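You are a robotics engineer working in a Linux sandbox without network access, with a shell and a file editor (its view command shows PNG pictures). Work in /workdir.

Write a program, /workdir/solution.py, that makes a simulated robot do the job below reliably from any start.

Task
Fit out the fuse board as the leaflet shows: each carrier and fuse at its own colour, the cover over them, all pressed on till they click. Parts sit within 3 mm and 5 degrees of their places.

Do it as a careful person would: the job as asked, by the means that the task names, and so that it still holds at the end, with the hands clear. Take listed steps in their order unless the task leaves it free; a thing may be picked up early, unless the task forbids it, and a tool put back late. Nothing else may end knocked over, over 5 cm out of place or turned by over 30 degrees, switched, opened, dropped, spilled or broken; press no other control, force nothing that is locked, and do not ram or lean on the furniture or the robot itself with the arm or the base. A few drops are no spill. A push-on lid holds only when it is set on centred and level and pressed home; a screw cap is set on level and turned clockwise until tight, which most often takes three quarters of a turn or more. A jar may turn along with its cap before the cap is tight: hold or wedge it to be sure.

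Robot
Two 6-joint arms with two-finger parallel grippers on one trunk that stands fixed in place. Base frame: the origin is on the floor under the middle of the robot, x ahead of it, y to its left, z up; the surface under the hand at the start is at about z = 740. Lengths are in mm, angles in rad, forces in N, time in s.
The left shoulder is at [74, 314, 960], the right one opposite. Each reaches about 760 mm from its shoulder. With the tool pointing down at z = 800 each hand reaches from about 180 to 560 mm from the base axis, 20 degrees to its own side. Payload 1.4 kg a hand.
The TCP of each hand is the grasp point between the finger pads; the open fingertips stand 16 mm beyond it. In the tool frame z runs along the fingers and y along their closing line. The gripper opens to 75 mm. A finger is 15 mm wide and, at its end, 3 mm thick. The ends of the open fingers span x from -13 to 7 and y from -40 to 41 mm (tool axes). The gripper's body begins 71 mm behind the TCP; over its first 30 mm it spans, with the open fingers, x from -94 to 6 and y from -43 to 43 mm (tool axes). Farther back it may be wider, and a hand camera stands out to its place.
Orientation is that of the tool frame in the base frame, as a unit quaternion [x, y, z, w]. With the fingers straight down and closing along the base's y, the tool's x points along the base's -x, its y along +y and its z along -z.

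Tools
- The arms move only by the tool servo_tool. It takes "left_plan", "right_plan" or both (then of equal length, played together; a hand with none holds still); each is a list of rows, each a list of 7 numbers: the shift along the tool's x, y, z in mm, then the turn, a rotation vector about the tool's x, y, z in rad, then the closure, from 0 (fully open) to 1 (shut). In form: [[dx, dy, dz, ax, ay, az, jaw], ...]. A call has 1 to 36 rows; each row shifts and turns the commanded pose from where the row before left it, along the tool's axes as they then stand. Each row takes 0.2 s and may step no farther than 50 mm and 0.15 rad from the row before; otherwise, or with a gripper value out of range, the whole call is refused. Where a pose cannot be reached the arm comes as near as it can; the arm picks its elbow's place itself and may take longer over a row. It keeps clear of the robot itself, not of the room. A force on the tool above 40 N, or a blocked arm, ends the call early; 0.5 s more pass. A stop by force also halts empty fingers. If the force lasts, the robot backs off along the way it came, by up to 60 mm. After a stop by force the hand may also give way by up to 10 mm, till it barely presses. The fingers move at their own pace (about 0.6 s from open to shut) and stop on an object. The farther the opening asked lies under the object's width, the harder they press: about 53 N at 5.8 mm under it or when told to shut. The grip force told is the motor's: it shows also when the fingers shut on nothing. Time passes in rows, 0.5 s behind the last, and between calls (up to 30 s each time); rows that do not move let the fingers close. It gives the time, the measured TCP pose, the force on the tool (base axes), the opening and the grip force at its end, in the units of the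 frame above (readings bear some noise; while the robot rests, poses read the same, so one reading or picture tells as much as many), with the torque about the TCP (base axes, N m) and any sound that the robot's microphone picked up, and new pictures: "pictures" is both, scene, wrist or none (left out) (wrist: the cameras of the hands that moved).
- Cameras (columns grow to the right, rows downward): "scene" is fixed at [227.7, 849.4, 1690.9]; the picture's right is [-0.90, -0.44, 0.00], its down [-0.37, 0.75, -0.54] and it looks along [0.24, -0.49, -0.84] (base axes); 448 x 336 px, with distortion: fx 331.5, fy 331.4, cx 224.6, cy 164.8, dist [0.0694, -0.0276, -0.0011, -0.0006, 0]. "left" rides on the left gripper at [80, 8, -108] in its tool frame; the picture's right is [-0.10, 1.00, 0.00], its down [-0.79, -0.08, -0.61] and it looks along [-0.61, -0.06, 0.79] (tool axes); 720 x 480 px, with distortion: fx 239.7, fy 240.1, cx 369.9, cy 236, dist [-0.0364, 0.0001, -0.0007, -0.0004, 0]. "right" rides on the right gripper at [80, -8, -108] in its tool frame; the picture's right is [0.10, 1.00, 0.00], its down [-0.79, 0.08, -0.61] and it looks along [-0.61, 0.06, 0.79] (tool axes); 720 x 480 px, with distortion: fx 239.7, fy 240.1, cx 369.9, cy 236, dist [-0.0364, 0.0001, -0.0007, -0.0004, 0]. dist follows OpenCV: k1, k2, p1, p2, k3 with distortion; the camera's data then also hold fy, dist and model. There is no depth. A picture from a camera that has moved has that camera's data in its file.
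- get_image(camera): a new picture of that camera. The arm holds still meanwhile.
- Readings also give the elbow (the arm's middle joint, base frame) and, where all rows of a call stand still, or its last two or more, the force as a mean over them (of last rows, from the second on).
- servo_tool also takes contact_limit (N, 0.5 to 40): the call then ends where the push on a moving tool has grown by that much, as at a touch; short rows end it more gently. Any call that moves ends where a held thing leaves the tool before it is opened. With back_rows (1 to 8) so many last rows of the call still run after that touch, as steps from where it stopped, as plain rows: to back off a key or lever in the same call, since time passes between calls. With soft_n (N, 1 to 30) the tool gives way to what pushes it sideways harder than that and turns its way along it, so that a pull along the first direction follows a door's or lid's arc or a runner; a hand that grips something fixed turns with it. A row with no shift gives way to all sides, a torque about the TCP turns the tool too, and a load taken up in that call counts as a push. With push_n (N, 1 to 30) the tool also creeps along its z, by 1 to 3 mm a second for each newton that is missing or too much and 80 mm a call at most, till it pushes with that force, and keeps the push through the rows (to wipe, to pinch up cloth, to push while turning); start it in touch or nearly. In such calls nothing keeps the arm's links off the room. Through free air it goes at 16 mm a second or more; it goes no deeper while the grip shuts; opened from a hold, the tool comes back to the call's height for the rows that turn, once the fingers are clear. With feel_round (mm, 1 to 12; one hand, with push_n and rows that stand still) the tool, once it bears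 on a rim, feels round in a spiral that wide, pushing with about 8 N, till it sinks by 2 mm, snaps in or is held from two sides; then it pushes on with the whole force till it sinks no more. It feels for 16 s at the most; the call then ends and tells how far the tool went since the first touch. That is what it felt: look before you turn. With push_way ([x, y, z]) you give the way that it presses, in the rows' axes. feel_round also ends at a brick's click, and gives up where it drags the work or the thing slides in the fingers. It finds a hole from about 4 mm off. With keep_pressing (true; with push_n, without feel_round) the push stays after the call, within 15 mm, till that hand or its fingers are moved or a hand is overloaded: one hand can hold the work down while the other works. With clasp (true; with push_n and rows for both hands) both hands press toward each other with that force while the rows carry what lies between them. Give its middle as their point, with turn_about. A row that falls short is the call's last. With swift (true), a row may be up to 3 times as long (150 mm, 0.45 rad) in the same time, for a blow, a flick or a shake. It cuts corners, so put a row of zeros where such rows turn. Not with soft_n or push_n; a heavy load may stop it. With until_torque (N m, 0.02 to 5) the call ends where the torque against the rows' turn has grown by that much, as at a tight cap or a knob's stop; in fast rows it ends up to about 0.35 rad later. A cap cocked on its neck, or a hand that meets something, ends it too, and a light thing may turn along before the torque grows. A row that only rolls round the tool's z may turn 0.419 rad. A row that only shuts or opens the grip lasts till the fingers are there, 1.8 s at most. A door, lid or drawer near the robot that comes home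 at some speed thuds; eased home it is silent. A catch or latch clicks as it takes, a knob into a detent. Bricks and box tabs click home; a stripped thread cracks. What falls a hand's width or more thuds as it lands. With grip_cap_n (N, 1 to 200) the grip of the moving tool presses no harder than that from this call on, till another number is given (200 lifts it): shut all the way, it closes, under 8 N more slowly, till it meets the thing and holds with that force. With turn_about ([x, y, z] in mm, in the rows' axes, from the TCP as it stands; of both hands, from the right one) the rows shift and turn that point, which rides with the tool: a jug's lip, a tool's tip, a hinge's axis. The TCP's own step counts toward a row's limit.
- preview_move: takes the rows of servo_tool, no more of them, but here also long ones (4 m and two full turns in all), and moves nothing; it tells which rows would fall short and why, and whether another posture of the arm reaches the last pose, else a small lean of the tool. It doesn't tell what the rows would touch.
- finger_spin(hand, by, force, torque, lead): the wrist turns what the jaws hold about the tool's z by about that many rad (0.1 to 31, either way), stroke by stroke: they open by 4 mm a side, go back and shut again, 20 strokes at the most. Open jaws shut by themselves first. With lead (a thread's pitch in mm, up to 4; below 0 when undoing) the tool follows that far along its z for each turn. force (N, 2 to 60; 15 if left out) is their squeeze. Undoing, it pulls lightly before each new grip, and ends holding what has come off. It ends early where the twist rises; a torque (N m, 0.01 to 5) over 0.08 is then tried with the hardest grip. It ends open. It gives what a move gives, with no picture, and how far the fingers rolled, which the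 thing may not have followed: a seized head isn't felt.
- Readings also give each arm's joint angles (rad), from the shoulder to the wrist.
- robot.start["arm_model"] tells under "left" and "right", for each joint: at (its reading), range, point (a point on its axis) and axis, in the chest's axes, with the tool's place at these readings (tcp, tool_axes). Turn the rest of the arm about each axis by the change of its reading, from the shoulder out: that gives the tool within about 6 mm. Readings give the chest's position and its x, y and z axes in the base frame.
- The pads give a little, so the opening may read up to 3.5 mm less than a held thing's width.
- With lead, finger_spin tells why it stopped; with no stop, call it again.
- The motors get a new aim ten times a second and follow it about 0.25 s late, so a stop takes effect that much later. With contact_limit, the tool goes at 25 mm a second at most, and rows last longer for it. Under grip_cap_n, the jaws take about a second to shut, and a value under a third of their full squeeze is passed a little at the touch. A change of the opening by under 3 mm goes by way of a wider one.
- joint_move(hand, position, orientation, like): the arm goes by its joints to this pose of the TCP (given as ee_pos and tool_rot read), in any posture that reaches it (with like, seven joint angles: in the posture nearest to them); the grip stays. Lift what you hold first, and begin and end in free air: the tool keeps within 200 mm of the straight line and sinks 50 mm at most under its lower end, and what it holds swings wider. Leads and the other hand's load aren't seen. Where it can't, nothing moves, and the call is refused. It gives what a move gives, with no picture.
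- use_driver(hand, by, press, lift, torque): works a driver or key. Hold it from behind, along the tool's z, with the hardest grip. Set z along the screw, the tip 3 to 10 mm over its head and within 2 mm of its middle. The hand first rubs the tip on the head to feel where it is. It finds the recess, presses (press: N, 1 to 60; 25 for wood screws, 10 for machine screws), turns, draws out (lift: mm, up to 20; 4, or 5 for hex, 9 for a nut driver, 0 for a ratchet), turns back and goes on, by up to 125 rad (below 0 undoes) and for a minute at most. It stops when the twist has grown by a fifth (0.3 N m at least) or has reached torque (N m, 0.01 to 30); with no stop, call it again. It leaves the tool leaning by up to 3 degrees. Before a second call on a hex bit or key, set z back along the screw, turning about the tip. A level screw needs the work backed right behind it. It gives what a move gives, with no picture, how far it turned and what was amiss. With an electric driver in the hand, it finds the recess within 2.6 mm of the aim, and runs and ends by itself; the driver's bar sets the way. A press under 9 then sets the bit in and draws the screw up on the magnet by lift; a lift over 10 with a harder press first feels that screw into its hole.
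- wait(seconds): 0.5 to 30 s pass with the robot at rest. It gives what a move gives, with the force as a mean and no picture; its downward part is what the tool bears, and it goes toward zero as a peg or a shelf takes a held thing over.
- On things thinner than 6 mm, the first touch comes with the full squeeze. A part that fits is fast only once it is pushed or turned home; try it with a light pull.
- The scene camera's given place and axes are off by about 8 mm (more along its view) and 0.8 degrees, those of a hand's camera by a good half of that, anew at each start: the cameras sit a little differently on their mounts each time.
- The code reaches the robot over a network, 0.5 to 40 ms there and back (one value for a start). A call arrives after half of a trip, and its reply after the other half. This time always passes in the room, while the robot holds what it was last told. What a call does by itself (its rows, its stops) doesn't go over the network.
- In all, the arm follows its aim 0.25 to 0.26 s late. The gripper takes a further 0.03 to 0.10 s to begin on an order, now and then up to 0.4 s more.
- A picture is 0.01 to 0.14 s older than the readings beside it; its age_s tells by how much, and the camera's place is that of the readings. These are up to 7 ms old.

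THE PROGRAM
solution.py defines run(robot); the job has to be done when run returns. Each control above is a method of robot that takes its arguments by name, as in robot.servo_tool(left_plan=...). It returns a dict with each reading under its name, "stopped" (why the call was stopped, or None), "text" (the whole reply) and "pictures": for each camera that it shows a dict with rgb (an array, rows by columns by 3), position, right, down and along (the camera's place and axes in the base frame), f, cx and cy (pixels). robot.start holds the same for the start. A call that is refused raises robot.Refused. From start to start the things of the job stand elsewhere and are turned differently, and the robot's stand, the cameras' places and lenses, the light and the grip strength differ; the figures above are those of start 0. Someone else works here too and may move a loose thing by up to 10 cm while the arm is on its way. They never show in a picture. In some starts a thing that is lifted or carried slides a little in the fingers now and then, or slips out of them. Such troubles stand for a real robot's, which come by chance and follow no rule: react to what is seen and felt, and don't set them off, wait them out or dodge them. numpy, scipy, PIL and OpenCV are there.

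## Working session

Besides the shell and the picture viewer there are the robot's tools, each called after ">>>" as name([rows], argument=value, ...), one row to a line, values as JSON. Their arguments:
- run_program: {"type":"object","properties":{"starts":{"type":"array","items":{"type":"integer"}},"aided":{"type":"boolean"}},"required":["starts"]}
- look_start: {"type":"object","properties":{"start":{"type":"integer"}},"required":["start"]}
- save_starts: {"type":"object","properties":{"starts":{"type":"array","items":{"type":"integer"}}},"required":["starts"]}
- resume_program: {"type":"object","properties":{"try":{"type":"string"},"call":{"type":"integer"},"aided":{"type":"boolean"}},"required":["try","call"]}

Start 0 reads:
time_s: 0.0
left_ee_pos: [217.1, 508.1, 962.6]
left_tool_rot: [-0.007, 1.0, 0.006, -0.003]
left_wrist_force: [-0.1, 0.4, -0.3]
left_wrist_torque: [0.0, 0.03, 0.0]
left_finger_gap: 74.9
left_finger_force: 0.1
left_joint angles: [-0.796, 0.066, 0.0, 1.826, 1.246, 1.585, -0.782]
left_elbow: [85.8, 325.8, 1223.7]
right_ee_pos: [268.3, -20.5, 965.3]
right_tool_rot: [-0.01, 1.0, 0.008, -0.004]
right_wrist_force: [-0.5, 1.2, 0.8]
right_wrist_torque: [0.0, 0.01, 0.05]
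right_finger_gap: 75.1
right_finger_force: 0.0
right_joint angles: [0.831, 0.403, 0.0, 1.398, 1.335, 1.555, 0.81]
right_elbow: [140.6, -209.3, 1202.9]
chest position: [-0.1, 0.0, 960.0]
chest axes: [[1.0, 0.0004, 0.0], [-0.0004, 1.0, 0.0], [0.0, 0.0, 1.0]]
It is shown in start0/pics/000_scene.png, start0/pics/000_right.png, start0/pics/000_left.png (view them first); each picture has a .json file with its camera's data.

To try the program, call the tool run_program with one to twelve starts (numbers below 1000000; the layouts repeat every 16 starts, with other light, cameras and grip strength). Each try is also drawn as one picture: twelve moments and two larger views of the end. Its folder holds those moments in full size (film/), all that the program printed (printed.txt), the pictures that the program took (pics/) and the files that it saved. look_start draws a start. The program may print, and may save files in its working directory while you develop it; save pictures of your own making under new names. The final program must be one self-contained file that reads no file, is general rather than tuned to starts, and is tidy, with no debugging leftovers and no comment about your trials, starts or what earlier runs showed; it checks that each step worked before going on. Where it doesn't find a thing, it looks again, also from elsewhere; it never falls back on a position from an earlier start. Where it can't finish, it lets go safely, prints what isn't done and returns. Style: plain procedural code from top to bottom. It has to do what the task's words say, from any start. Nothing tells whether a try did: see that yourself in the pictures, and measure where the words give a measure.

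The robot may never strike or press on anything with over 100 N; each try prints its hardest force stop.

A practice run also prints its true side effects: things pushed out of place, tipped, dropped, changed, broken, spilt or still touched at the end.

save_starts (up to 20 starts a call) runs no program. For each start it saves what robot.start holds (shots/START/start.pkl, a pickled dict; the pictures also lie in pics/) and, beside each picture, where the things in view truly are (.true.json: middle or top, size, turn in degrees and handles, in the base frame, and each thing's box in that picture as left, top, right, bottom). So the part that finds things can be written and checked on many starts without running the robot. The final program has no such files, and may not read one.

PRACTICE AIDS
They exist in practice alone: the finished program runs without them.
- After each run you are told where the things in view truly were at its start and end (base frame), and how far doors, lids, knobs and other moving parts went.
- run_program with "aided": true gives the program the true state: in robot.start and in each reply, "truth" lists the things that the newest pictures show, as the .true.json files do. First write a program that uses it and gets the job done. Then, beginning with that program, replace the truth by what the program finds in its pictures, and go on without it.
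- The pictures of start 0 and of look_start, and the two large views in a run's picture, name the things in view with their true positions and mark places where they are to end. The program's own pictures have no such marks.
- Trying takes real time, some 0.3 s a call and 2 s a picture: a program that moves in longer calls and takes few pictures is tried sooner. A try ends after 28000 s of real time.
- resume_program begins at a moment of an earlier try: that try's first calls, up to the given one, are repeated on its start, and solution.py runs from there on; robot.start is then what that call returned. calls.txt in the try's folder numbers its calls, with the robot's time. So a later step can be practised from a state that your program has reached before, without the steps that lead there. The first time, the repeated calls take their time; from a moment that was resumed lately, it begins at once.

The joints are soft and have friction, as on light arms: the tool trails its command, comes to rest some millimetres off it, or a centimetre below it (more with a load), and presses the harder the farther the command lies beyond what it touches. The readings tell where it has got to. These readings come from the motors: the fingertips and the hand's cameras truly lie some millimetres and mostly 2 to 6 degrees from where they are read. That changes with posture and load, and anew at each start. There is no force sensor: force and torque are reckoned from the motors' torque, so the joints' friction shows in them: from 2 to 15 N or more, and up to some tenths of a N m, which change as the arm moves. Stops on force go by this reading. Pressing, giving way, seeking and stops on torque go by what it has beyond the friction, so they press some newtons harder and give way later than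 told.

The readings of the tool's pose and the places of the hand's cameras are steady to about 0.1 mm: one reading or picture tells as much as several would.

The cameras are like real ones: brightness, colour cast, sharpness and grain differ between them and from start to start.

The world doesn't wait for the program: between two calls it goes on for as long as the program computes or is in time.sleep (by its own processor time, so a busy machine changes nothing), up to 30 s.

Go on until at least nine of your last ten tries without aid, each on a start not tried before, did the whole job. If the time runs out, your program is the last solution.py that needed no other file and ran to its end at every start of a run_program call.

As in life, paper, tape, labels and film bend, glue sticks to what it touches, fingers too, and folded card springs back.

```bash
cd /workdir; ls -laR . | head -50; cat start0/pics/*.json; nproc; python3 -V; pip list 2>/dev/null
```

```text
.:
total 16
drwxr-xr-x  4 agent agent 4096 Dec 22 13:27 .
drwxr-xr-x 22 root  root  4096 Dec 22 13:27 ..
drwxr-xr-x  2 agent agent 4096 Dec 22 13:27 pics
drwxr-xr-x  3 agent agent 4096 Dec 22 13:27 start0

./pics:
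total 8
drwxr-xr-x 2 agent agent 4096 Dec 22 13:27 .
drwxr-xr-x 4 agent agent 4096 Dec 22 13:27 ..

./start0:
total 12
drwxr-xr-x 3 agent agent 4096 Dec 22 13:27 .
drwxr-xr-x 4 agent agent 4096 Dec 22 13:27 ..
drwxr-xr-x 2 agent agent 4096 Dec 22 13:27 pics

./start0/pics:
total 1084
drwxr-xr-x 2 agent agent   4096 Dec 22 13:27 .
drwxr-xr-x 3 agent agent   4096 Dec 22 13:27 ..
-rw-r--r-- 1 agent agent    276 Jan  1  1970 000_left.json
-rw-r--r-- 1 agent agent 420421 Jan  1  1970 000_left.png
-rw-r--r-- 1 agent agent    276 Jan  1  1970 000_right.json
-rw-r--r-- 1 agent agent 435702 Jan  1  1970 000_right.png
-rw-r--r-- 1 agent agent    276 Jan  1  1970 000_scene.json
-rw-r--r-- 1 agent agent 228712 Jan  1  1970 000_scene.png
{"position": [138.1, 513.1, 1071.6], "right": [0.0836, 0.9965, 0.0106], "down": [0.7933, -0.073, 0.6044], "along": [0.6031, -0.0421, -0.7966], "f": 239.7, "cx": 369.9, "cy": 236.0, "fy": 240.1, "dist": [-0.0364, 0.0001, -0.0007, -0.0004, 0], "model": "radial", "age_s": 0.032}{"position": [189.3, -31.8, 1073.9], "right": [-0.1184, 0.9928, 0.0159], "down": [0.7904, 0.0845, 0.6068], "along": [0.6011, 0.0844, -0.7947], "f": 239.7, "cx": 369.9, "cy": 236.0, "fy": 240.1, "dist": [-0.0364, 0.0001, -0.0007, -0.0004, 0], "model": "radial", "age_s": 0.034}{"position": [227.7, 849.4, 1690.9], "right": [-0.8992, -0.4376, 0.0], "down": [-0.3671, 0.7544, -0.5441], "along": [0.2381, -0.4893, -0.839], "f": 331.5, "cx": 224.6, "cy": 164.8, "fy": 331.4, "dist": [0.0694, -0.0276, -0.0011, -0.0006, 0], "model": "radial", "age_s": 0.029}2
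Python 3.13.15
```

View /workdir/start0/pics/000_scene.png

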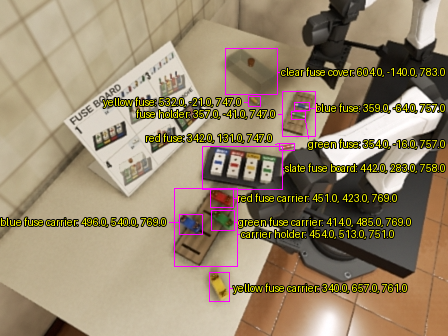

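View /workdir/start0/pics/000_right.png

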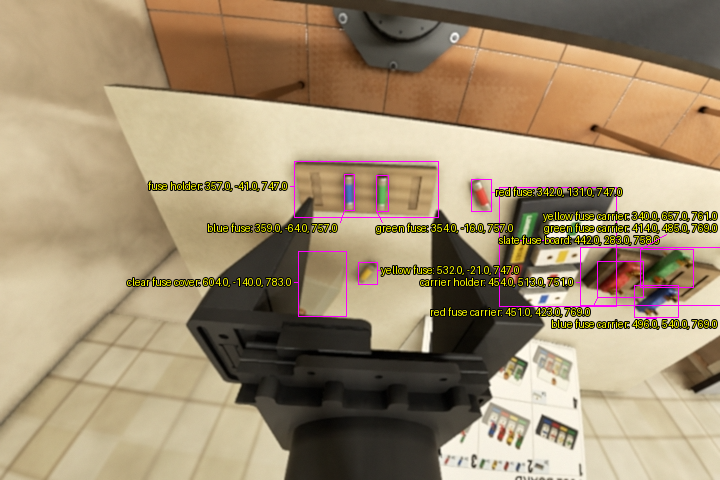

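View /workdir/start0/pics/000_left.png

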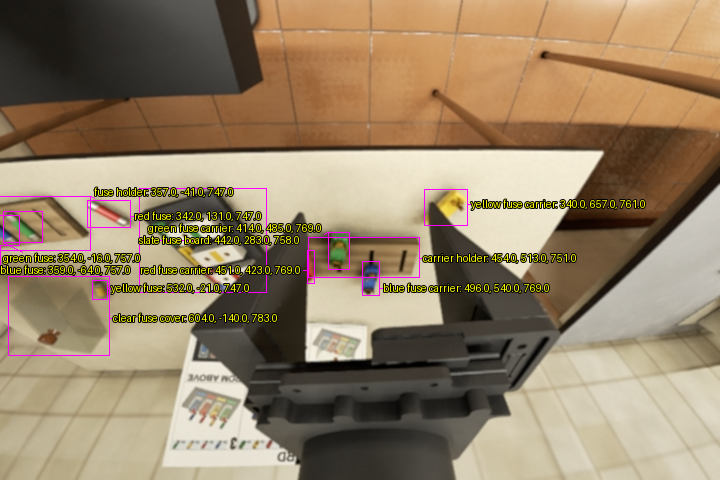

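>>> save_starts(starts=[0,1,2,3,4,5,6,7,8,9,10,11,12,13,14,15])

```text
shots/0: start.pkl, pics/000_scene.true.json, pics/000_right.true.json, pics/000_left.true.json
shots/1: start.pkl, pics/000_scene.true.json, pics/000_right.true.json, pics/000_left.true.json
shots/2: start.pkl, pics/000_scene.true.json, pics/000_right.true.json, pics/000_left.true.json
shots/3: start.pkl, pics/000_scene.true.json, pics/000_right.true.json, pics/000_left.true.json
shots/4: start.pkl, pics/000_scene.true.json, pics/000_right.true.json, pics/000_left.true.json
shots/5: start.pkl, pics/000_scene.true.json, pics/000_right.true.json, pics/000_left.true.json
shots/6: start.pkl, pics/000_scene.true.json, pics/000_right.true.json, pics/000_left.true.json
shots/7: start.pkl, pics/000_scene.true.json, pics/000_right.true.json, pics/000_left.true.json
shots/8: start.pkl, pics/000_scene.true.json, pics/000_right.true.json, pics/000_left.true.json
shots/9: start.pkl, pics/000_scene.true.json, pics/000_right.true.json, pics/000_left.true.json
shots/10: start.pkl, pics/000_scene.true.json, pics/000_right.true.json, pics/000_left.true.json
shots/11: start.pkl, pics/000_scene.true.json, pics/000_right.true.json, pics/000_left.true.json
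shots/12: start.pkl, pics/000_scene.true.json, pics/000_right.true.json, pics/000_left.true.json
shots/13: start.pkl, pics/000_scene.true.json, pics/000_right.true.json, pics/000_left.true.json
shots/14: start.pkl, pics/000_scene.true.json, pics/000_right.true.json, pics/000_left.true.json
shots/15: start.pkl, pics/000_scene.true.json, pics/000_right.true.json, pics/000_left.true.json
```

>>> look_start(start=1)

```text
time_s: 0.0
left_ee_pos: [228.0, 502.6, 960.8]
left_tool_rot: [-0.008, 1.0, 0.003, -0.005]
left_wrist_force: [0.2, 0.8, 0.0]
left_wrist_torque: [-0.02, -0.02, -0.03]
left_finger_gap: 74.9
left_finger_force: 0.1
left_joint angles: [-0.757, 0.089, 0.0, 1.812, 1.246, 1.581, -0.744]
left_elbow: [93.1, 331.1, 1222.3]
right_ee_pos: [265.5, -68.1, 963.9]
right_tool_rot: [-0.008, 1.0, -0.005, 0.006]
right_wrist_force: [-0.5, 0.3, 0.3]
right_wrist_torque: [0.01, 0.02, 0.03]
right_finger_gap: 75.1
right_finger_force: 0.1
right_joint angles: [0.757, 0.264, 0.0, 1.587, 1.288, 1.587, 0.742]
right_elbow: [125.4, -238.9, 1213.6]
chest position: [0.0, 0.1, 960.1]
chest axes: [[1.0, 0.0, 0.0], [0.0, 1.0, 0.0], [0.0, 0.0, 1.0]]
pictures: runs/002_start1/pics/000_scene.png, runs/002_start1/pics/000_right.png, runs/002_start1/pics/000_left.png
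```

```bash
cd /workdir; ls -la shots/0 shots/0/pics; cat shots/0/pics/000_scene.true.json; echo; python3 -c "
import pickle
d=pickle.load(open('shots/0/start.pkl','rb'))
for k,v in d.items():
    if k=='pictures':
        for c,p in v.items(): print(c,{a:(b if a!='rgb' else b.shape) for a,b in p.items()})
    else: print(k,repr(v))
"; python3 -c "
import cv2,scipy,numpy,PIL;print(cv2.__version__,scipy.__version__,numpy.__version__,PIL.__version__)"; python3 -c "import matplotlib"; python3 -c "import numba"; which gcc; free -g
```

```text
shots/0:
total 2484
drwxr-xr-x  3 agent agent    4096 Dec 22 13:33 .
drwxr-xr-x 18 agent agent    4096 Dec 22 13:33 ..
drwxr-xr-x  2 agent agent    4096 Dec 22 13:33 pics
-rw-r--r--  1 agent agent 2530206 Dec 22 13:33 start.pkl

shots/0/pics:
total 1084
drwxr-xr-x 2 agent agent   4096 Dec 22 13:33 .
drwxr-xr-x 3 agent agent   4096 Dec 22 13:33 ..
-rw-r--r-- 1 agent agent    276 Jan  1  1970 000_left.json
-rw-r--r-- 1 agent agent 420456 Jan  1  1970 000_left.png
-rw-r--r-- 1 agent agent   2095 Jan  1  1970 000_left.true.json
-rw-r--r-- 1 agent agent    276 Jan  1  1970 000_right.json
-rw-r--r-- 1 agent agent 434931 Jan  1  1970 000_right.png
-rw-r--r-- 1 agent agent   2104 Jan  1  1970 000_right.true.json
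-rw-r--r-- 1 agent agent    276 Jan  1  1970 000_scene.json
-rw-r--r-- 1 agent agent 215350 Jan  1  1970 000_scene.png
-rw-r--r-- 1 agent agent   2100 Jan  1  1970 000_scene.true.json
{"time_s": 0.0, "things": [{"name": "slate fuse board", "centre": [442.0, 283.0, 758.0], "size": [250.0, 131.0, 37.0], "yaw": 15.0, "tilt": 0, "foot_top_z": [740.0, 777.0], "box": [202, 146, 282, 189]}, {"name": "green fuse carrier", "centre": [414.0, 485.0, 769.0], "size": [26.0, 68.0, 41.0], "yaw": -101.0, "tilt": 0, "foot_top_z": [748.0, 789.0], "box": [211, 210, 234, 230]}, {"name": "green fuse", "centre": [354.0, -16.0, 757.0], "size": [14.0, 51.0, 14.0], "yaw": -85.0, "tilt": 5, "foot_top_z": [750.0, 765.0], "box": [291, 111, 305, 119]}, {"name": "yellow fuse carrier", "centre": [340.0, 657.0, 761.0], "size": [26.0, 68.0, 41.0], "yaw": 56.0, "tilt": 0, "foot_top_z": [740.0, 781.0], "box": [209, 272, 229, 301]}, {"name": "yellow fuse", "centre": [532.0, -21.0, 747.0], "size": [14.0, 51.0, 14.0], "yaw": 67.0, "tilt": 0, "foot_top_z": [740.0, 754.0], "box": [248, 96, 260, 106]}, {"name": "red fuse carrier", "centre": [451.0, 423.0, 769.0], "size": [26.0, 68.0, 41.0], "yaw": -92.0, "tilt": 0, "foot_top_z": [748.0, 789.0], "box": [210, 189, 233, 207]}, {"name": "red fuse", "centre": [342.0, 131.0, 747.0], "size": [14.0, 51.0, 14.0], "yaw": -51.0, "tilt": 0, "foot_top_z": [740.0, 754.0], "box": [279, 143, 294, 150]}, {"name": "blue fuse carrier", "centre": [496.0, 540.0, 769.0], "size": [26.0, 68.0, 41.0], "yaw": -96.0, "tilt": 0, "foot_top_z": [748.0, 789.0], "box": [179, 214, 202, 234]}, {"name": "blue fuse", "centre": [359.0, -64.0, 757.0], "size": [14.0, 51.0, 14.0], "yaw": -85.0, "tilt": 5, "foot_top_z": [750.0, 765.0], "box": [294, 102, 309, 110]}, {"name": "clear fuse cover", "centre":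 [604.0, -140.0, 783.0], "size": [204.0, 84.0, 86.0], "yaw": -22.0, "tilt": 0, "foot_top_z": [740.0, 826.0], "box": [225, 48, 277, 94]}, {"name": "fuse holder", "centre": [357.0, -41.0, 747.0], "size": [200.0, 75.0, 14.0], "yaw": -85.0, "tilt": 0, "foot_top_z": [740.0, 754.0], "box": [282, 91, 315, 136]}, {"name": "carrier holder", "centre": [454.0, 513.0, 751.0], "size": [230.0, 85.0, 22.0], "yaw": -92.0, "tilt": 0, "foot_top_z": [740.0, 762.0], "box": [174, 188, 237, 266]}]}
stopped None
text 'time_s: 0.0\nleft_ee_pos: [217.1, 508.1, 962.6]\nleft_tool_rot: [-0.007, 1.0, 0.006, -0.003]\nleft_wrist_force: [-0.1, 0.4, -0.3]\nleft_wrist_torque: [0.0, 0.03, 0.0]\nleft_finger_gap: 74.9\nleft_finger_force: 0.1\nleft_joint angles: [-0.796, 0.066, 0.0, 1.826, 1.246, 1.585, -0.782]\nleft_elbow: [85.8, 325.8, 1223.7]\nright_ee_pos: [268.3, -20.5, 965.3]\nright_tool_rot: [-0.01, 1.0, 0.008, -0.004]\nright_wrist_force: [-0.5, 1.2, 0.8]\nright_wrist_torque: [0.0, 0.01, 0.05]\nright_finger_gap: 75.1\nright_finger_force: 0.0\nright_joint angles: [0.831, 0.403, 0.0, 1.398, 1.335, 1.555, 0.81]\nright_elbow: [140.6, -209.3, 1202.9]\nchest position: [-0.1, 0.0, 960.0]\nchest axes: [[1.0, 0.0004, 0.0], [-0.0004, 1.0, 0.0], [0.0, 0.0, 1.0]]'
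time_s 0.0
left_ee_pos [217.1, 508.1, 962.6]
left_tool_rot [-0.007, 1.0, 0.006, -0.003]
left_wrist_force [-0.1, 0.4, -0.3]
left_wrist_torque [0.0, 0.03, 0.0]
left_finger_gap 74.9
left_finger_force 0.1
left_joint angles [-0.796, 0.066, 0.0, 1.826, 1.246, 1.585, -0.782]
left_elbow [85.8, 325.8, 1223.7]
right_ee_pos [268.3, -20.5, 965.3]
right_tool_rot [-0.01, 1.0, 0.008, -0.004]
right_wrist_force [-0.5, 1.2, 0.8]
right_wrist_torque [0.0, 0.01, 0.05]
right_finger_gap 75.1
right_finger_force 0.0
right_joint angles [0.831, 0.403, 0.0, 1.398, 1.335, 1.555, 0.81]
right_elbow [140.6, -209.3, 1202.9]
chest position [-0.1, 0.0, 960.0]
chest axes [[1.0, 0.0004, 0.0], [-0.0004, 1.0, 0.0], [0.0, 0.0, 1.0]]
scene {'position': array([ 227.7,  849.4, 1690.9]), 'right': array([-0.8992, -0.4376,  0.    ]), 'down': array([-0.3671,  0.7544, -0.5441]), 'along': array([ 0.2381, -0.4893, -0.839 ]), 'f': 331.5, 'cx': 224.6, 'cy': 164.8, 'fy': 331.4, 'dist': array([ 0.0694, -0.0276, -0.0011, -0.0006,  0.    ]), 'model': 'radial', 'age_s': 0.029, 'rgb': (336, 448, 3)}
right {'position': array([ 189.3,  -31.8, 1073.9]), 'right': array([-0.1184,  0.9928,  0.0159]), 'down': array([0.7904, 0.0845, 0.6068]), 'along': array([ 0.6011,  0.0844, -0.7947]), 'f': 239.7, 'cx': 369.9, 'cy': 236.0, 'fy': 240.1, 'dist': array([-0.0364,  0.0001, -0.0007, -0.0004,  0.    ]), 'model': 'radial', 'age_s': 0.034, 'rgb': (480, 720, 3)}
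left {'position': array([ 138.1,  513.1, 1071.6]), 'right': array([0.0836, 0.9965, 0.0106]), 'down': array([ 0.7933, -0.073 ,  0.6044]), 'along': array([ 0.6031, -0.0421, -0.7966]), 'f': 239.7, 'cx': 369.9, 'cy': 236.0, 'fy': 240.1, 'dist': array([-0.0364,  0.0001, -0.0007, -0.0004,  0.    ]), 'model': 'radial', 'age_s': 0.032, 'rgb': (480, 720, 3)}
arm_model {'left': {'at': [-0.79517, 0.06702, 0.0, 1.82631, 1.24547, 1.58458, -0.78103], 'range': [[-2.58309, 3.01942], [-1.53589, 2.05949], [0.0, 0.0], [0.03491, 3.05433], [-1.53589, 1.53589], [0.03491, 3.10669], [-2.05949, 2.05949]], 'point': [[60.0, 300.0, -40.9], [74.0, 314.3, 0.0], [74.0, 314.3, 0.0], [86.4, 326.9, 263.4], [262.4, 506.4, 242.7], [290.2, 534.8, 168.8], [262.3, 507.0, 133.4]], 'axis': [[0.0, 0.0, -1.0], [-0.714, 0.7001, 0.0], [0.0, 0.0, 0.0], [-0.714, 0.7001, 0.0], [-0.714, 0.7001, 0.0], [0.7001, 0.714, 0.0028], [0.0079, -0.0116, 0.9999]], 'slides': [False, False, False, False, False, False, False], 'tcp': [217.2, 507.9, 2.7], 'tool_axes': [[-0.9999, -0.0142, 0.0078], [-0.0141, 0.9998, 0.0118], [-0.0079, 0.0116, -0.9999]]}, 'right': {'at': [0.8306, 0.403, 0.0, 1.39836, 1.33448, 1.55491, 0.80966], 'range': [[-2.58309, 3.01942], [-1.53589, 2.05949], [0.0, 0.0], [0.03491, 3.05433], [-1.53589, 1.53589], [0.03491, 3.10669], [-2.05949, 2.05949]], 'point': [[60.0, -300.0, -40.9], [73.5, -285.2, 0.0], [73.5, -285.2, 0.0], [143.3, -208.8, 242.8], [313.4, -22.5, 245.3], [340.3, 6.9, 171.5], [313.4, -21.7, 136.0]], 'axis': [[0.0, 0.0, 1.0], [-0.7384, 0.6744, 0.0], [0.0, 0.0, 0.0], [-0.7384, 0.6744, 0.0], [-0.7384, 0.6744, 0.0], [-0.6744, -0.7384, -0.0057], [-0.0079, 0.015, -0.9999]], 'slides': [False, False, False, False, False, False, False], 'tcp': [268.4, -20.7, 5.3], 'tool_axes': [[-0.9997, -0.0211, 0.0076], [-0.021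, 0.9997, 0.0152], [-0.0079, 0.015, -0.9999]]}}
4.12.0 1.16.1 2.3.5 12.3.0
               total        used        free      shared  buff/cache   available
Mem:               3           0           3           0           0           3
Swap:              0           0           0Traceback (most recent call last):
  File "<string>", line 1, in <module>
    import matplotlib
ModuleNotFoundError: No module named 'matplotlib'
Traceback (most recent call last):
  File "<string>", line 1, in <module>
    import numba
ModuleNotFoundError: No module named 'numba'
which: no gcc in (/usr/local/sbin:/usr/local/bin:/usr/sbin:/usr/bin:/sbin:/bin)
```

```bash
cd /workdir; mkdir -p v; python3 -c "
import pickle,numpy as np,cv2
ims=[]
for s in range(16):
    d=pickle.load(open(f'shots/{s}/start.pkl','rb'))
    im=d['pictures']['scene']['rgb'][:,:,::-1].copy()
    cv2.putText(im,str(s),(5,20),0,0.7,(0,0,255),2)
    ims.append(im)
cv2.imwrite('v/all.png',np.vstack([np.hstack(ims[i*4:i*4+4]) for i in range(4)]))
cv2.imwrite('v/s0.png',cv2.resize(ims[0][20:320,50:340],None,fx=4,fy=4,interpolation=cv2.INTER_CUBIC))
"
```

```text
(no output)
```

View /workdir/v/all.png

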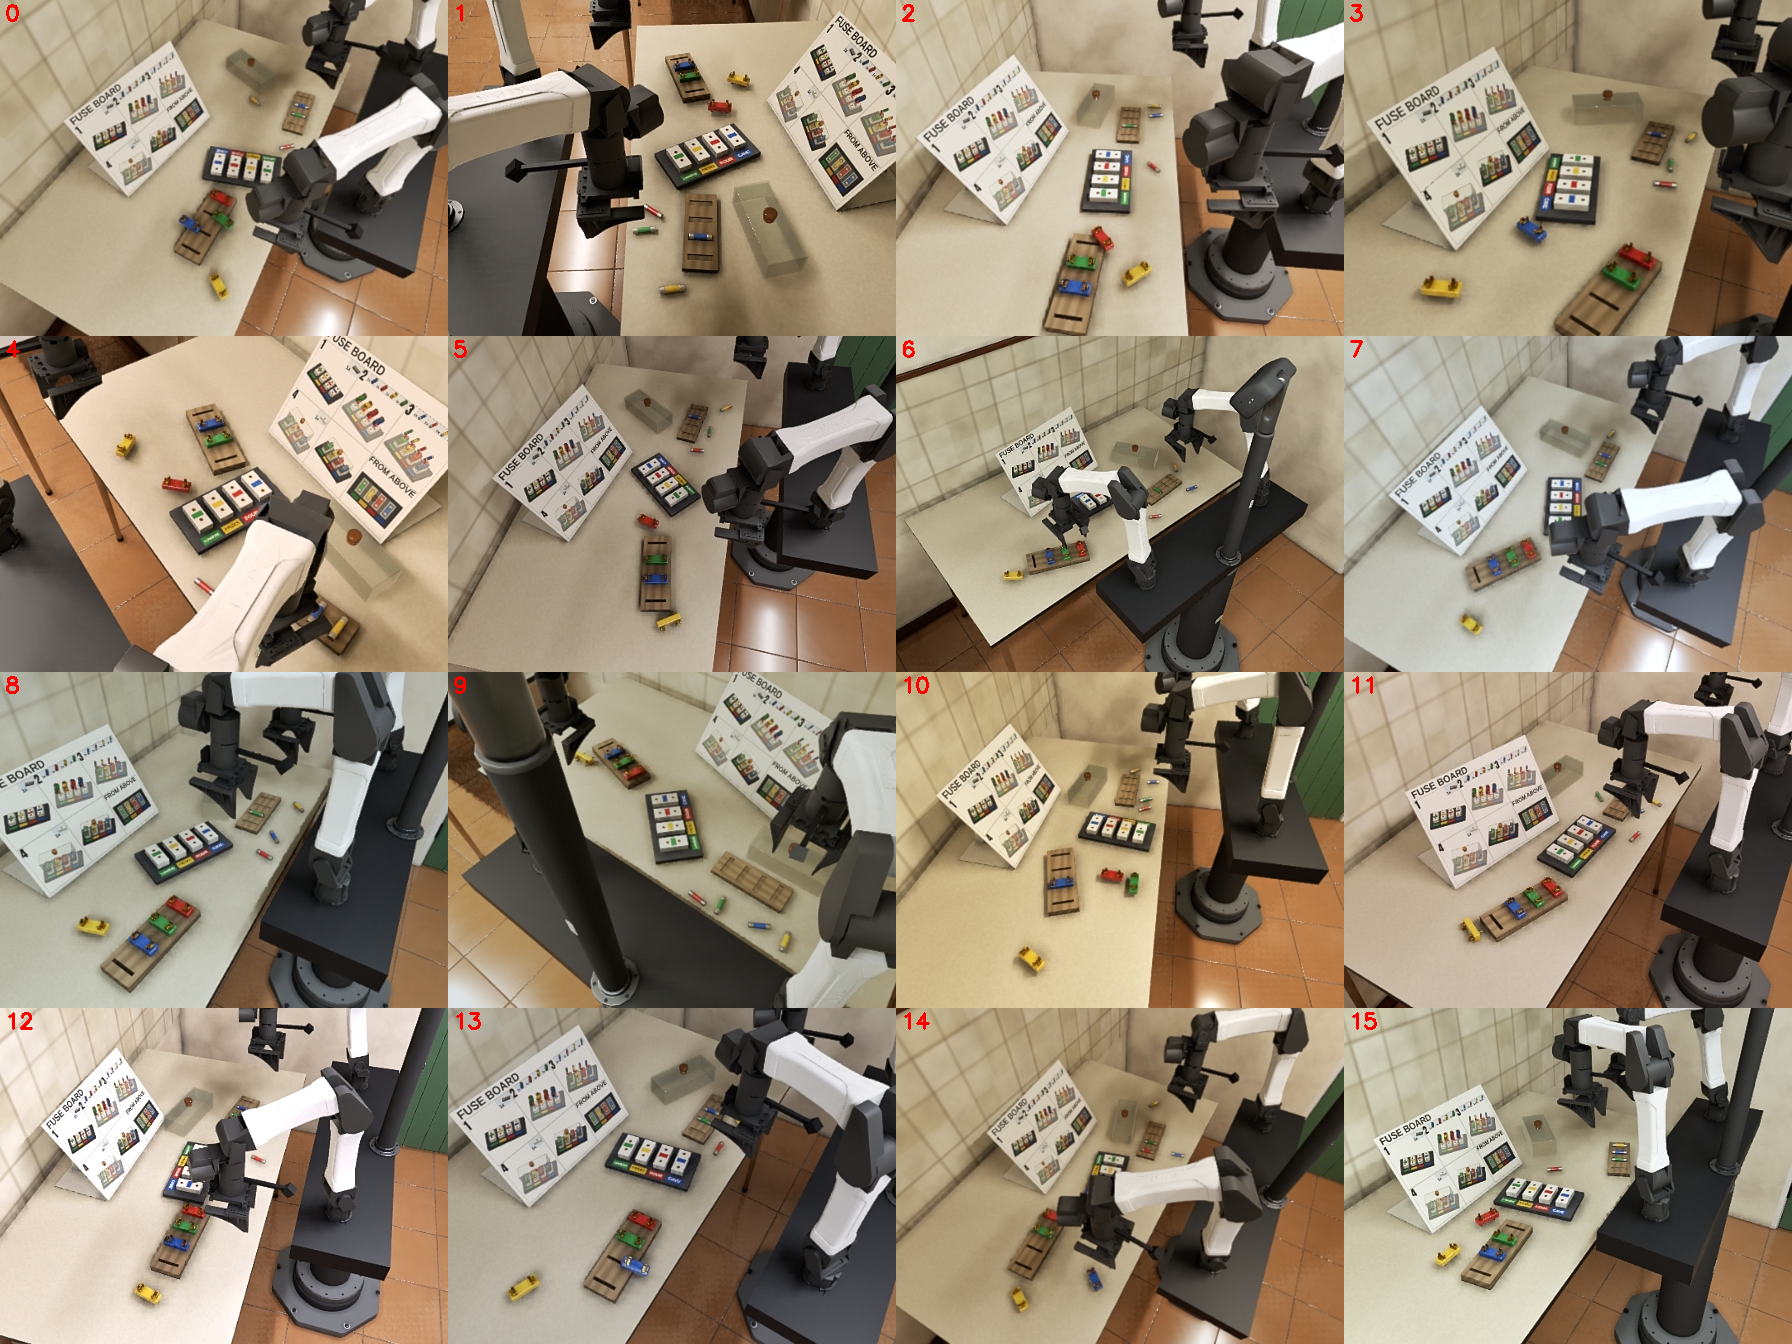

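View /workdir/v/s0.png

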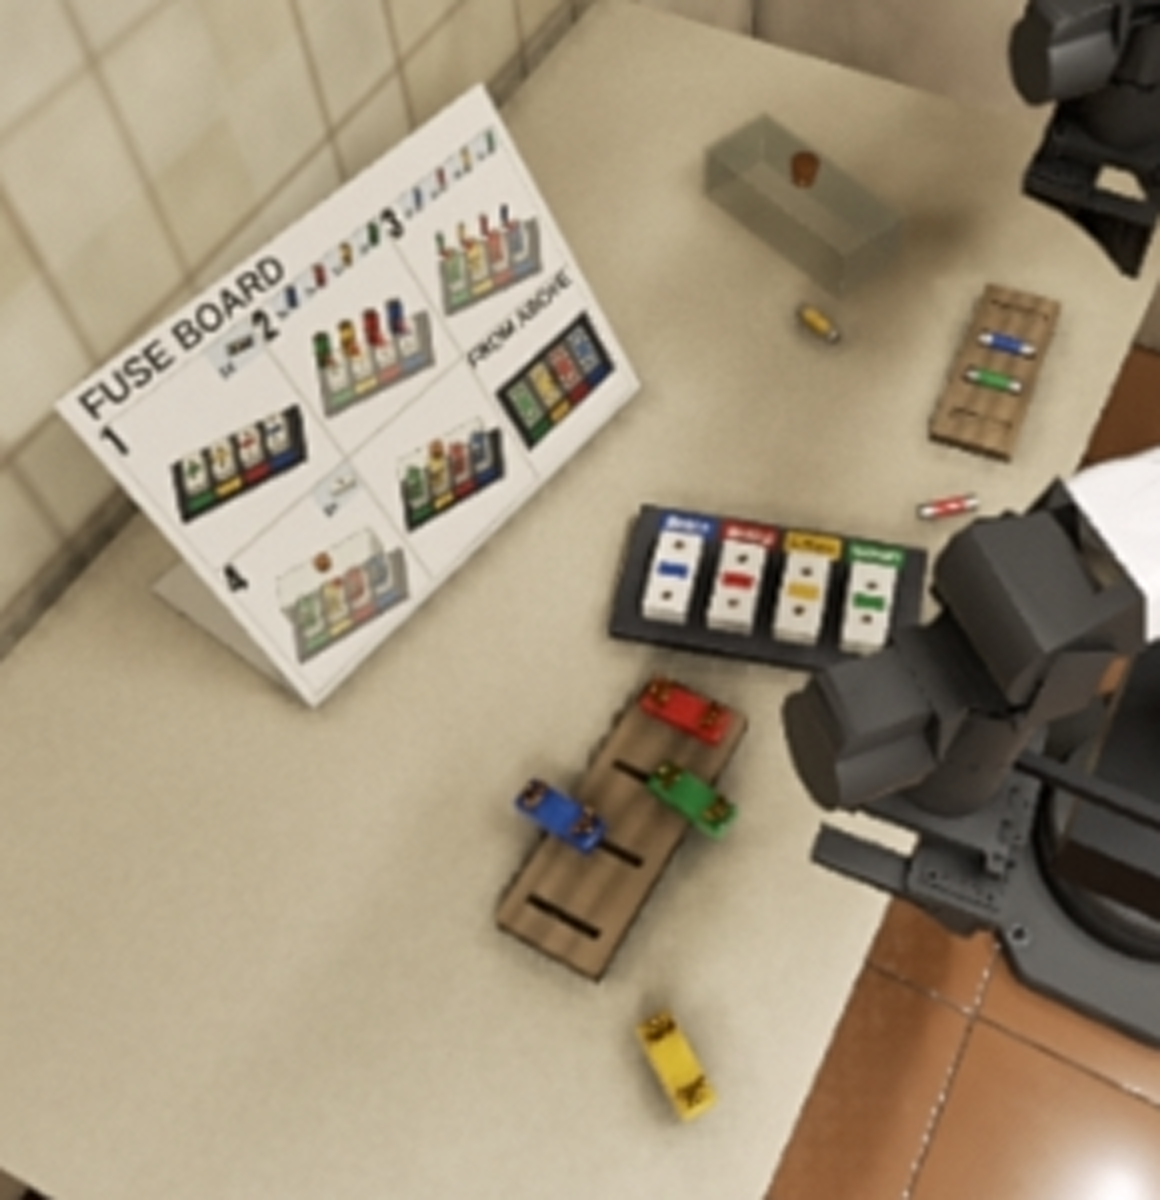

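```bash
cd /workdir; python3 -c "
import json,pickle
for s in range(16):
    T={}
    for c in ['scene','left','right']:
        for t in json.load(open(f'shots/{s}/pics/000_{c}.true.json'))['things']: T[t['name']]=t
    d=pickle.load(open(f'shots/{s}/start.pkl','rb'))
    print('==',s,d['left_ee_pos'],d['right_ee_pos'],d['chest position'],d['pictures']['scene']['position'],d['pictures']['scene']['f'],d['pictures']['left']['f'],d['pictures']['right']['f'])
    print('; '.join(f\"{n.replace('fuse ','').replace('carrier','C').replace('fuse','F')} {[int(x) for x in t['centre']]} {int(t['yaw'])}\"+(f\" T{t['tilt']}\" if t['tilt'] else '') for n,t in sorted(T.items())))
    if s<3: print({n:t['size'] for n,t in T.items() if 'red' in n or 'board' in n or 'cover' in n})
"

```

```text
== 0 [217.1, 508.1, 962.6] [268.3, -20.5, 965.3] [-0.1, 0.0, 960.0] [ 227.7  849.4 1690.9] 331.5 239.7 239.7
blue F [359, -64, 757] -85 T5; blue C [496, 540, 769] -96; C holder [454, 513, 751] -92; clear cover [604, -140, 783] -22; holder [357, -41, 747] -85; green F [354, -16, 757] -85 T5; green C [414, 485, 769] -101; red F [342, 131, 747] -51; red C [451, 423, 769] -92; slate board [442, 283, 758] 15; yellow F [532, -21, 747] 67; yellow C [340, 657, 761] 56
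{'slate fuse board': [250.0, 131.0, 37.0], 'red fuse carrier': [26.0, 68.0, 41.0], 'red fuse': [14.0, 51.0, 14.0], 'clear fuse cover': [204.0, 84.0, 86.0]}
== 1 [228.0, 502.6, 960.8] [265.5, -68.1, 963.9] [0.0, 0.1, 960.1] [ 396.6 -476.4 1524.7] 404.7 239.7 239.7
blue F [472, 1, 757] -95 T5; blue C [468, 634, 769] -77; C holder [475, 605, 751] -77; clear cover [618, 14, 783] -79; holder [474, 25, 747] -95; green F [347, 30, 747] -86; green C [481, 576, 769] -77; red F [368, 81, 747] 51; red C [562, 438, 761] 80; slate board [511, 257, 758] 26; yellow F [407, -113, 747] 95; yellow C [635, 566, 761] -117
{'slate fuse board': [250.0, 131.0, 37.0], 'red fuse carrier': [26.0, 68.0, 41.0], 'red fuse': [14.0, 51.0, 14.0], 'clear fuse cover': [204.0, 84.0, 86.0]}
== 2 [271.5, 454.1, 1017.8] [295.9, -152.1, 993.0] [0.0, -0.1, 960.0] [ 479.   844.3 1473.1] 336.2 239.7 239.7
blue F [421, -191, 747] -81; blue C [599, 506, 769] -95; C holder [596, 476, 751] -95; clear cover [643, -210, 783] -101; holder [515, -130, 747] -90; green F [515, -105, 757] -90 T5; green C [594, 446, 769] -95; red F [428, 87, 747] 42; red C [554, 376, 769] -140; slate board [560, 151, 758] -89; yellow F [427, -253, 747] -93; yellow C [465, 458, 761] 127
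{'slate fuse board': [250.0, 131.0, 37.0], 'red fuse carrier': [26.0, 68.0, 41.0], 'red fuse': [14.0, 51.0, 14.0], 'clear fuse cover': [204.0, 84.0, 86.0]}
== 3 [249.5, 478.3, 997.8] [311.0, -114.5, 964.3] [-0.1, -0.0, 960.1] [ 328.9 1004.4 1416.6] 453.6 239.7 239.7
blue F [515, -103, 757] -90 T5; blue C [666, 383, 761] 70; C holder [462, 468, 751] -104; clear cover [685, -175, 783] 28; holder [515, -80, 747] -90; green F [449, 14, 747] -170; green C [454, 439, 769] -104; red F [444, 100, 747] -78; red C [440, 380, 769] -104; slate board [651, 199, 758] 106; yellow F [425, -143, 747] -16; yellow C [748, 580, 761] 105
== 4 [264.9, 458.5, 986.4] [296.5, -151.8, 964.0] [-0.1, 0.1, 960.0] [ 142.4 -334.1 1607. ] 453.6 239.7 239.7
blue F [492, -137, 757] -76 T5; blue C [614, 410, 769] -105; C holder [606, 381, 751] -105; clear cover [640, -73, 783] -93; holder [486, -114, 747] -76; green F [370, -125, 747] 125; green C [598, 352, 769] -105; red F [347, 39, 747] 14; red C [436, 293, 761] 42; slate board [505, 171, 758] -2; yellow F [503, -183, 757] -76 T5; yellow C [400, 480, 761] 126
== 5 [272.1, 453.3, 1017.6] [293.3, -159.7, 1010.4] [-0.2, 0.2, 960.2] [ 366.6  838.3 1696.8] 320.5 239.7 239.7
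blue F [501, -161, 757] -97 T5; blue C [501, 540, 769] -78; C holder [507, 510, 751] -78; clear cover [692, -147, 783] 145; holder [504, -137, 747] -97; green F [429, -100, 747] 179; green C [513, 481, 769] -78; red F [464, 4, 747] 94; red C [571, 352, 761] -104; slate board [552, 182, 758] -42; yellow F [382, -246, 747] -47; yellow C [442, 642, 753] 132 T90
== 6 [284.2, 425.0, 963.7] [342.9, -193.7, 964.2] [-0.1, -0.0, 960.1] [-551.8  926.3 2151.3] 453.6 239.7 239.7
blue F [346, -240, 747] 166; blue C [417, 459, 769] -113; C holder [405, 432, 751] -113; clear cover [653, -175, 783] 33; holder [428, -132, 747] -86; green F [426, -107, 757] -86 T5; green C [394, 404, 769] -113; red F [325, -1, 747] -31; red C [370, 349, 769] -113; slate board [560, 96, 758] 88; yellow F [490, -281, 747] 61; yellow C [432, 607, 761] 142
== 7 [261.8, 463.2, 1015.6] [302.0, -140.7, 963.2] [0.0, -0.1, 959.9] [ 234.7  727.3 1702.8] 308.7 239.7 239.7
blue F [465, -103, 757] -90 T5; blue C [608, 495, 769] -126; C holder [590, 471, 751] -126; clear cover [651, -110, 783] -6; holder [465, -80, 747] -90; green F [465, -55, 757] -90 T5; green C [572, 447, 769] -126; red F [358, 49, 747] 112; red C [537, 399, 769] -126; slate board [513, 183, 758] -66; yellow F [492, -240, 747] 169; yellow C [570, 673, 761] 83
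== 8 [290.5, 268.9, 1000.4] [266.8, -66.3, 963.8] [0.1, 0.2, 960.0] [  21.5  864.3 1463.2] 367.4 239.7 239.7
blue F [275, 61, 747] 45; blue C [385, 545, 769] -97; C holder [381, 515, 751] -97; clear cover [510, -34, 783] -72; holder [365, -30, 747] -90; green F [365, -5, 757] -90 T5; green C [377, 486, 769] -97; red F [270, 145, 747] -102; red C [370, 426, 769] -97; slate board [477, 240, 758] -116; yellow F [262, -114, 747] 53; yellow C [516, 558, 761] -76
== 9 [266.5, 457.9, 961.2] [288.3, -166.0, 1018.9] [0.1, 0.1, 960.0] [-144.4 -225.2 1577.7] 368.5 239.7 239.7
blue F [267, -157, 747] -149; blue C [510, 521, 769] -107; C holder [502, 492, 751] -107; clear cover [467, -133, 783] -90; holder [365, -80, 747] -90; green F [258, -54, 747] -79; green C [493, 464, 769] -107; red F [240, 2, 747] 175; red C [476, 406, 769] -107; slate board [391, 194, 758] 46; yellow F [268, -223, 747] 98; yellow C [445, 599, 753] -176 T90
== 10 [317.6, 238.7, 964.1] [316.8, -96.7, 964.6] [-0.1, 0.1, 959.9] [ 387.5 1038.8 1520. ] 308.8 239.7 239.7
blue F [420, -52, 747] 102; blue C [637, 533, 769] -70; clear cover [673, 51, 783] 80; holder [515, 20, 747] -90; green F [437, 72, 747] 119; green C [430, 493, 761] 2; red F [436, 128, 747] -57; red C [499, 474, 761] 86; slate board [516, 269, 758] -6; yellow F [504, -124, 747] 130; yellow C [644, 755, 761] 63
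== 11 [304.9, 256.0, 984.4] [288.4, -417.1, 959.2] [-0.1, 0.3, 960.0] [  18.9 1184.7 1727.1] 453.6 239.7 239.7
blue F [400, 8, 747] -30; blue C [511, 574, 769] -112; C holder [500, 546, 751] -112; clear cover [725, -5, 783] -98; holder [465, -30, 747] -90; green F [554, -7, 747] -132; green C [489, 518, 769] -112; red F [360, 125, 747] -10; red C [466, 463, 769] -112; slate board [499, 252, 758] -95; yellow F [371, -77, 747] 71; yellow C [576, 674, 753] -113 T90
== 12 [274.7, 450.2, 960.8] [332.4, -211.2, 963.9] [-0.0, -0.1, 960.2] [ 149.4 1109.6 1825.9] 453.6 239.7 239.7
blue F [448, -188, 757] -101 T5; blue C [471, 455, 769] -94; C holder [469, 425, 751] -94; clear cover [628, -102, 783] 76; holder [453, -165, 747] -101; green F [457, -141, 757] -101 T5; green C [467, 395, 769] -94; red F [332, 46, 747] 73; red C [462, 336, 769] -94; slate board [519, 161, 758] 91; yellow F [353, -215, 747] -115; yellow C [492, 616, 761] 78
== 13 [291.5, 166.2, 1013.9] [300.3, -144.6, 964.6] [-0.1, -0.1, 960.1] [ 157.6  755.4 1688.8] 407.5 239.7 239.7
blue F [517, -101, 757] -89 T5; blue C [429, 459, 768] 103 T21; C holder [475, 437, 751] -86; clear cover [662, -169, 783] 66; holder [517, -78, 747] -89; green F [517, -53, 757] -89 T5; green C [477, 407, 769] -86; red F [432, 14, 747] -178; red C [481, 347, 769] -86; slate board [570, 157, 758] -169; yellow F [422, -109, 747] -123; yellow C [619, 630, 761] 159
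== 14 [279.4, 432.4, 962.6] [297.7, -149.5, 997.8] [0.0, 0.1, 960.2] [ 146.6  688.4 1701.5] 299.2 239.7 239.7
blue F [305, -112, 747] -76; blue C [343, 476, 761] -124; C holder [566, 456, 751] -85; clear cover [574, -157, 783] -71; holder [431, -134, 747] -81; green F [427, -110, 757] -81 T5; green C [568, 426, 769] -85; red F [420, -62, 757] -81 T5; red C [574, 366, 769] -85; slate board [497, 134, 758] 106; yellow F [516, -341, 747] 151; yellow C [505, 625, 761] 64
== 15 [291.4, 163.2, 1021.8] [265.3, -61.6, 1010.8] [-0.0, 0.1, 960.1] [-187.  1199.9 1615.1] 453.6 239.7 239.7
blue F [321, -82, 757] -67 T5; blue C [404, 549, 769] -84; clear cover [628, -35, 783] 134; holder [312, -61, 747] -67; green F [302, -38, 757] -67 T5; green C [410, 490, 769] -84; red F [478, 105, 747] -54; red C [512, 431, 761] 159; slate board [434, 273, 758] -170; yellow F [339, -126, 757] -67 T5; yellow C [509, 601, 761] -4
```

View /workdir/runs/002_start1/pics/000_scene.png

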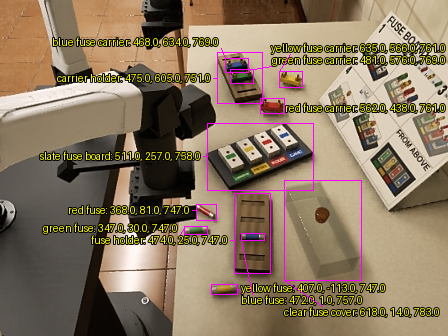

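>>> save_starts(starts=[16,19,21,29,35,1003,50005])

```text
shots/16: start.pkl, pics/000_scene.true.json, pics/000_right.true.json, pics/000_left.true.json
shots/19: start.pkl, pics/000_scene.true.json, pics/000_right.true.json, pics/000_left.true.json
shots/21: start.pkl, pics/000_scene.true.json, pics/000_right.true.json, pics/000_left.true.json
shots/29: start.pkl, pics/000_scene.true.json, pics/000_right.true.json, pics/000_left.true.json
shots/35: start.pkl, pics/000_scene.true.json, pics/000_right.true.json, pics/000_left.true.json
shots/1003: start.pkl, pics/000_scene.true.json, pics/000_right.true.json, pics/000_left.true.json
shots/50005: start.pkl, pics/000_scene.true.json, pics/000_right.true.json, pics/000_left.true.json
```

```bash
cd /workdir; cat > solution.py <<'EOF'
import numpy as np, pickle
from scipy.spatial.transform import Rotation as Rot

def pose(r,h):
    T=np.eye(4); T[:3,:3]=Rot.from_quat(r[h+'_tool_rot']).as_matrix(); T[:3,3]=r[h+'_ee_pos']; return T
def mk(p,yaw=0,tilt=0,roll=0):
    T=np.eye(4); T[:3,3]=p
    T[:3,:3]=(Rot.from_euler('z',yaw,degrees=True)*Rot.from_euler('y',180-tilt,degrees=True)*Rot.from_euler('z',roll,degrees=True)).as_matrix(); return T
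def rows(A,B,jaw,step=35,turn=0.12):
    rv=Rot.from_matrix(A[:3,:3].T@B[:3,:3]).as_rotvec()
    n=int(max(1,np.ceil(np.linalg.norm(B[:3,3]-A[:3,3])/step),np.ceil(np.linalg.norm(rv)/turn)))
    out=[];R=A[:3,:3]
    for i in range(n):
        out.append([*map(float,R.T@(B[:3,3]-A[:3,3])/n),*map(float,rv/n),jaw]); R=R@Rot.from_rotvec(rv/n).as_matrix()
    return out
def run(robot):
    r=robot.start
    print([a for a in dir(robot) if not a.startswith('_')])
    print(r.get('truth'))
    cmd={h:pose(r,h) for h in ('left','right')}
    def go(h,T,jaw=0,pics='wrist'):
        r=robot.servo_tool(**{h+'_plan':rows(cmd[h],T,jaw)},pictures=pics)
        cmd[h]=T
        M=pose(r,h)
        print(h,T[:3,3],'err',np.round(M[:3,3]-T[:3,3],1),np.round(Rot.from_matrix(M[:3,:3]@T[:3,:3].T).as_rotvec(degrees=True),2),r[h+'_wrist_force'],r['stopped'],r[h+'_joint angles'])
        return r
    r=go('left',mk([440,283,900],0))
    print(r['text']); print(r.keys()); print(r['truth'])
    r=go('left',mk([440,283,900],0),pics='none')
    r=go('left',mk([440,283,900],0),pics='none')
    r=go('left',mk([470,283,830],0))
    r=go('left',mk([440,283,830],105))
    r=go('left',mk([440,283,830],-75))
    r=go('left',mk([450,500,840],0))
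    r=go('left',mk([360,657,810],50))
    r=go('left',mk([360,657,810],140))
    r=go('left',mk([360,657,810],140),1)
    r=go('left',mk([450,400,1000],0),pics='none')
    r=go('left',mk([720,200,1000],-10,35))
    r=go('left',mk([740,280,960],0,45))
    r=go('left',mk([720,100,960],-15,45))
    print(robot.preview_move(left_plan=[[0,0,200,0,0,0,0]]))
    r=go('right',mk([380,-30,810],0))
    r=go('right',mk([350,120,810],50))
    r=go('right',mk([450,-100,900],20),pics='none')
    r=go('right',mk([600,-140,880],20,25))
EOF
python3 -c "
import json,pickle
for s in [16,19,21,29,35,1003,50005]:
    T={}
    for c in ['scene','left','right']:
        for t in json.load(open(f'shots/{s}/pics/000_{c}.true.json'))['things']: T[t['name']]=t
    d=pickle.load(open(f'shots/{s}/start.pkl','rb'))
    print('==',s,s%16,d['left_ee_pos'],d['right_ee_pos'],d['chest position'],d['pictures']['scene']['position'],d['pictures']['scene']['f'],[(d['pictures'][c]['f'],d['pictures'][c]['cx'],d['pictures'][c]['dist'][0],d['pictures'][c]['rgb'].shape) for c in ('left','scene')])
    print('; '.join(f\"{n.replace('fuse ','').replace('carrier','C').replace('fuse','F')} {[int(x) for x in t['centre']]} {int(t['yaw'])}\"+(f\" T{t['tilt']}\" if t['tilt'] else '') for n,t in sorted(T.items())))
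"
```

```text
== 16 0 [219.5, 508.4, 960.6] [291.7, -410.1, 981.5] [-0.1, 0.0, 959.9] [ 279.  1174.3 1806.9] 453.6 [(239.7, 369.9, np.float64(-0.0364), (480, 720, 3)), (453.6, 224.6, np.float64(0.0694), (336, 448, 3))]
blue F [359, -64, 757] -85 T5; blue C [496, 540, 769] -97; C holder [455, 512, 751] -92; clear cover [604, -140, 783] -22; holder [357, -41, 747] -85; green F [354, -16, 757] -85 T5; green C [414, 485, 769] -101; red F [342, 131, 747] -51; red C [451, 423, 769] -92; slate board [442, 283, 758] 15; yellow F [532, -21, 747] 67; yellow C [341, 657, 761] 56
== 19 3 [344.1, 193.7, 963.5] [274.3, -444.4, 1000.7] [-0.0, -0.0, 960.0] [ 192.8 -462.  1747.1] 430.2 [(239.7, 369.9, np.float64(-0.0364), (480, 720, 3)), (430.2, 224.6, np.float64(0.0694), (336, 448, 3))]
blue F [515, -103, 757] -90 T5; blue C [666, 383, 761] 70; C holder [462, 468, 751] -104; clear cover [685, -175, 783] 28; holder [515, -80, 747] -90; green F [449, 14, 747] -170; green C [454, 439, 769] -104; red F [444, 100, 747] -78; red C [440, 380, 769] -104; slate board [651, 199, 758] 106; yellow F [425, -143, 747] -16; yellow C [748, 580, 761] 105
== 21 5 [268.0, 451.5, 963.2] [285.9, -171.4, 992.0] [0.1, -0.0, 959.9] [ 367.9 1285.6 1733.1] 444.2 [(239.7, 369.9, np.float64(-0.0364), (480, 720, 3)), (444.2, 224.6, np.float64(0.0694), (336, 448, 3))]
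blue F [501, -161, 757] -97 T5; blue C [501, 540, 769] -78; C holder [507, 510, 751] -78; clear cover [692, -147, 783] 145; holder [504, -137, 747] -97; green F [429, -100, 747] 179; green C [513, 481, 769] -78; red F [464, 4, 747] 94; red C [571, 352, 761] -104; slate board [552, 182, 758] -42; yellow F [382, -246, 747] -47; yellow C [442, 642, 753] 132 T90
== 29 13 [260.5, 464.9, 1021.0] [315.8, -102.6, 965.7] [0.1, 0.0, 959.8] [ 260.8  314.4 1893.8] 413.4 [(239.7, 369.9, np.float64(-0.0364), (480, 720, 3)), (413.4, 224.6, np.float64(0.0694), (336, 448, 3))]
blue F [517, -101, 757] -89 T5; blue C [429, 459, 768] 103 T21; C holder [475, 437, 751] -86; clear cover [662, -169, 783] 66; holder [517, -78, 747] -89; green F [517, -53, 757] -89 T5; green C [477, 407, 769] -86; red F [432, 14, 747] -178; red C [481, 347, 769] -86; slate board [570, 157, 758] -169; yellow F [422, -109, 747] -123; yellow C [619, 630, 761] 159
== 35 3 [248.6, 477.8, 1018.3] [311.7, -111.9, 964.2] [-0.2, 0.1, 959.9] [ 377.3  928.9 1537.5] 423.7 [(239.7, 369.9, np.float64(-0.0364), (480, 720, 3)), (423.7, 224.6, np.float64(0.0694), (336, 448, 3))]
blue F [515, -103, 757] -90 T5; blue C [666, 383, 761] 70; C holder [462, 468, 751] -104; clear cover [685, -175, 783] 28; holder [515, -80, 747] -90; green F [449, 14, 747] -170; green C [454, 439, 769] -104; red F [444, 100, 747] -78; red C [440, 380, 769] -104; slate board [651, 199, 758] 106; yellow F [425, -143, 747] -16; yellow C [748, 580, 761] 105
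== 1003 11 [316.2, 241.2, 962.7] [266.6, -64.4, 962.0] [0.1, 0.1, 960.1] [  -4.4  989.6 1442.4] 453.6 [(239.7, 369.9, np.float64(-0.0364), (480, 720, 3)), (453.6, 224.6, np.float64(0.0694), (336, 448, 3))]
blue F [400, 8, 747] -30; blue C [511, 574, 769] -112; C holder [500, 546, 751] -112; clear cover [725, -4, 783] -98; holder [465, -30, 747] -90; green F [554, -6, 747] -132; green C [489, 518, 769] -112; red F [360, 125, 747] -10; red C [466, 463, 769] -112; slate board [499, 253, 758] -95; yellow F [371, -77, 747] 71; yellow C [576, 674, 753] -113 T90
== 50005 5 [270.3, 453.4, 961.7] [295.8, -153.8, 993.2] [0.0, -0.0, 960.1] [ 226.6 1027.2 1972.5] 449.7 [(239.7, 369.9, np.float64(-0.0364), (480, 720, 3)), (449.7, 224.6, np.float64(0.0694), (336, 448, 3))]
blue F [501, -161, 757] -97 T5; blue C [501, 540, 769] -78; C holder [507, 510, 751] -78; clear cover [692, -147, 783] 145; holder [504, -137, 747] -97; green F [429, -100, 747] 179; green C [513, 481, 769] -78; red F [464, 4, 747] 94; red C [571, 352, 761] -104; slate board [552, 182, 758] -42; yellow F [382, -246, 747] -47; yellow C [442, 642, 753] 132 T90
```

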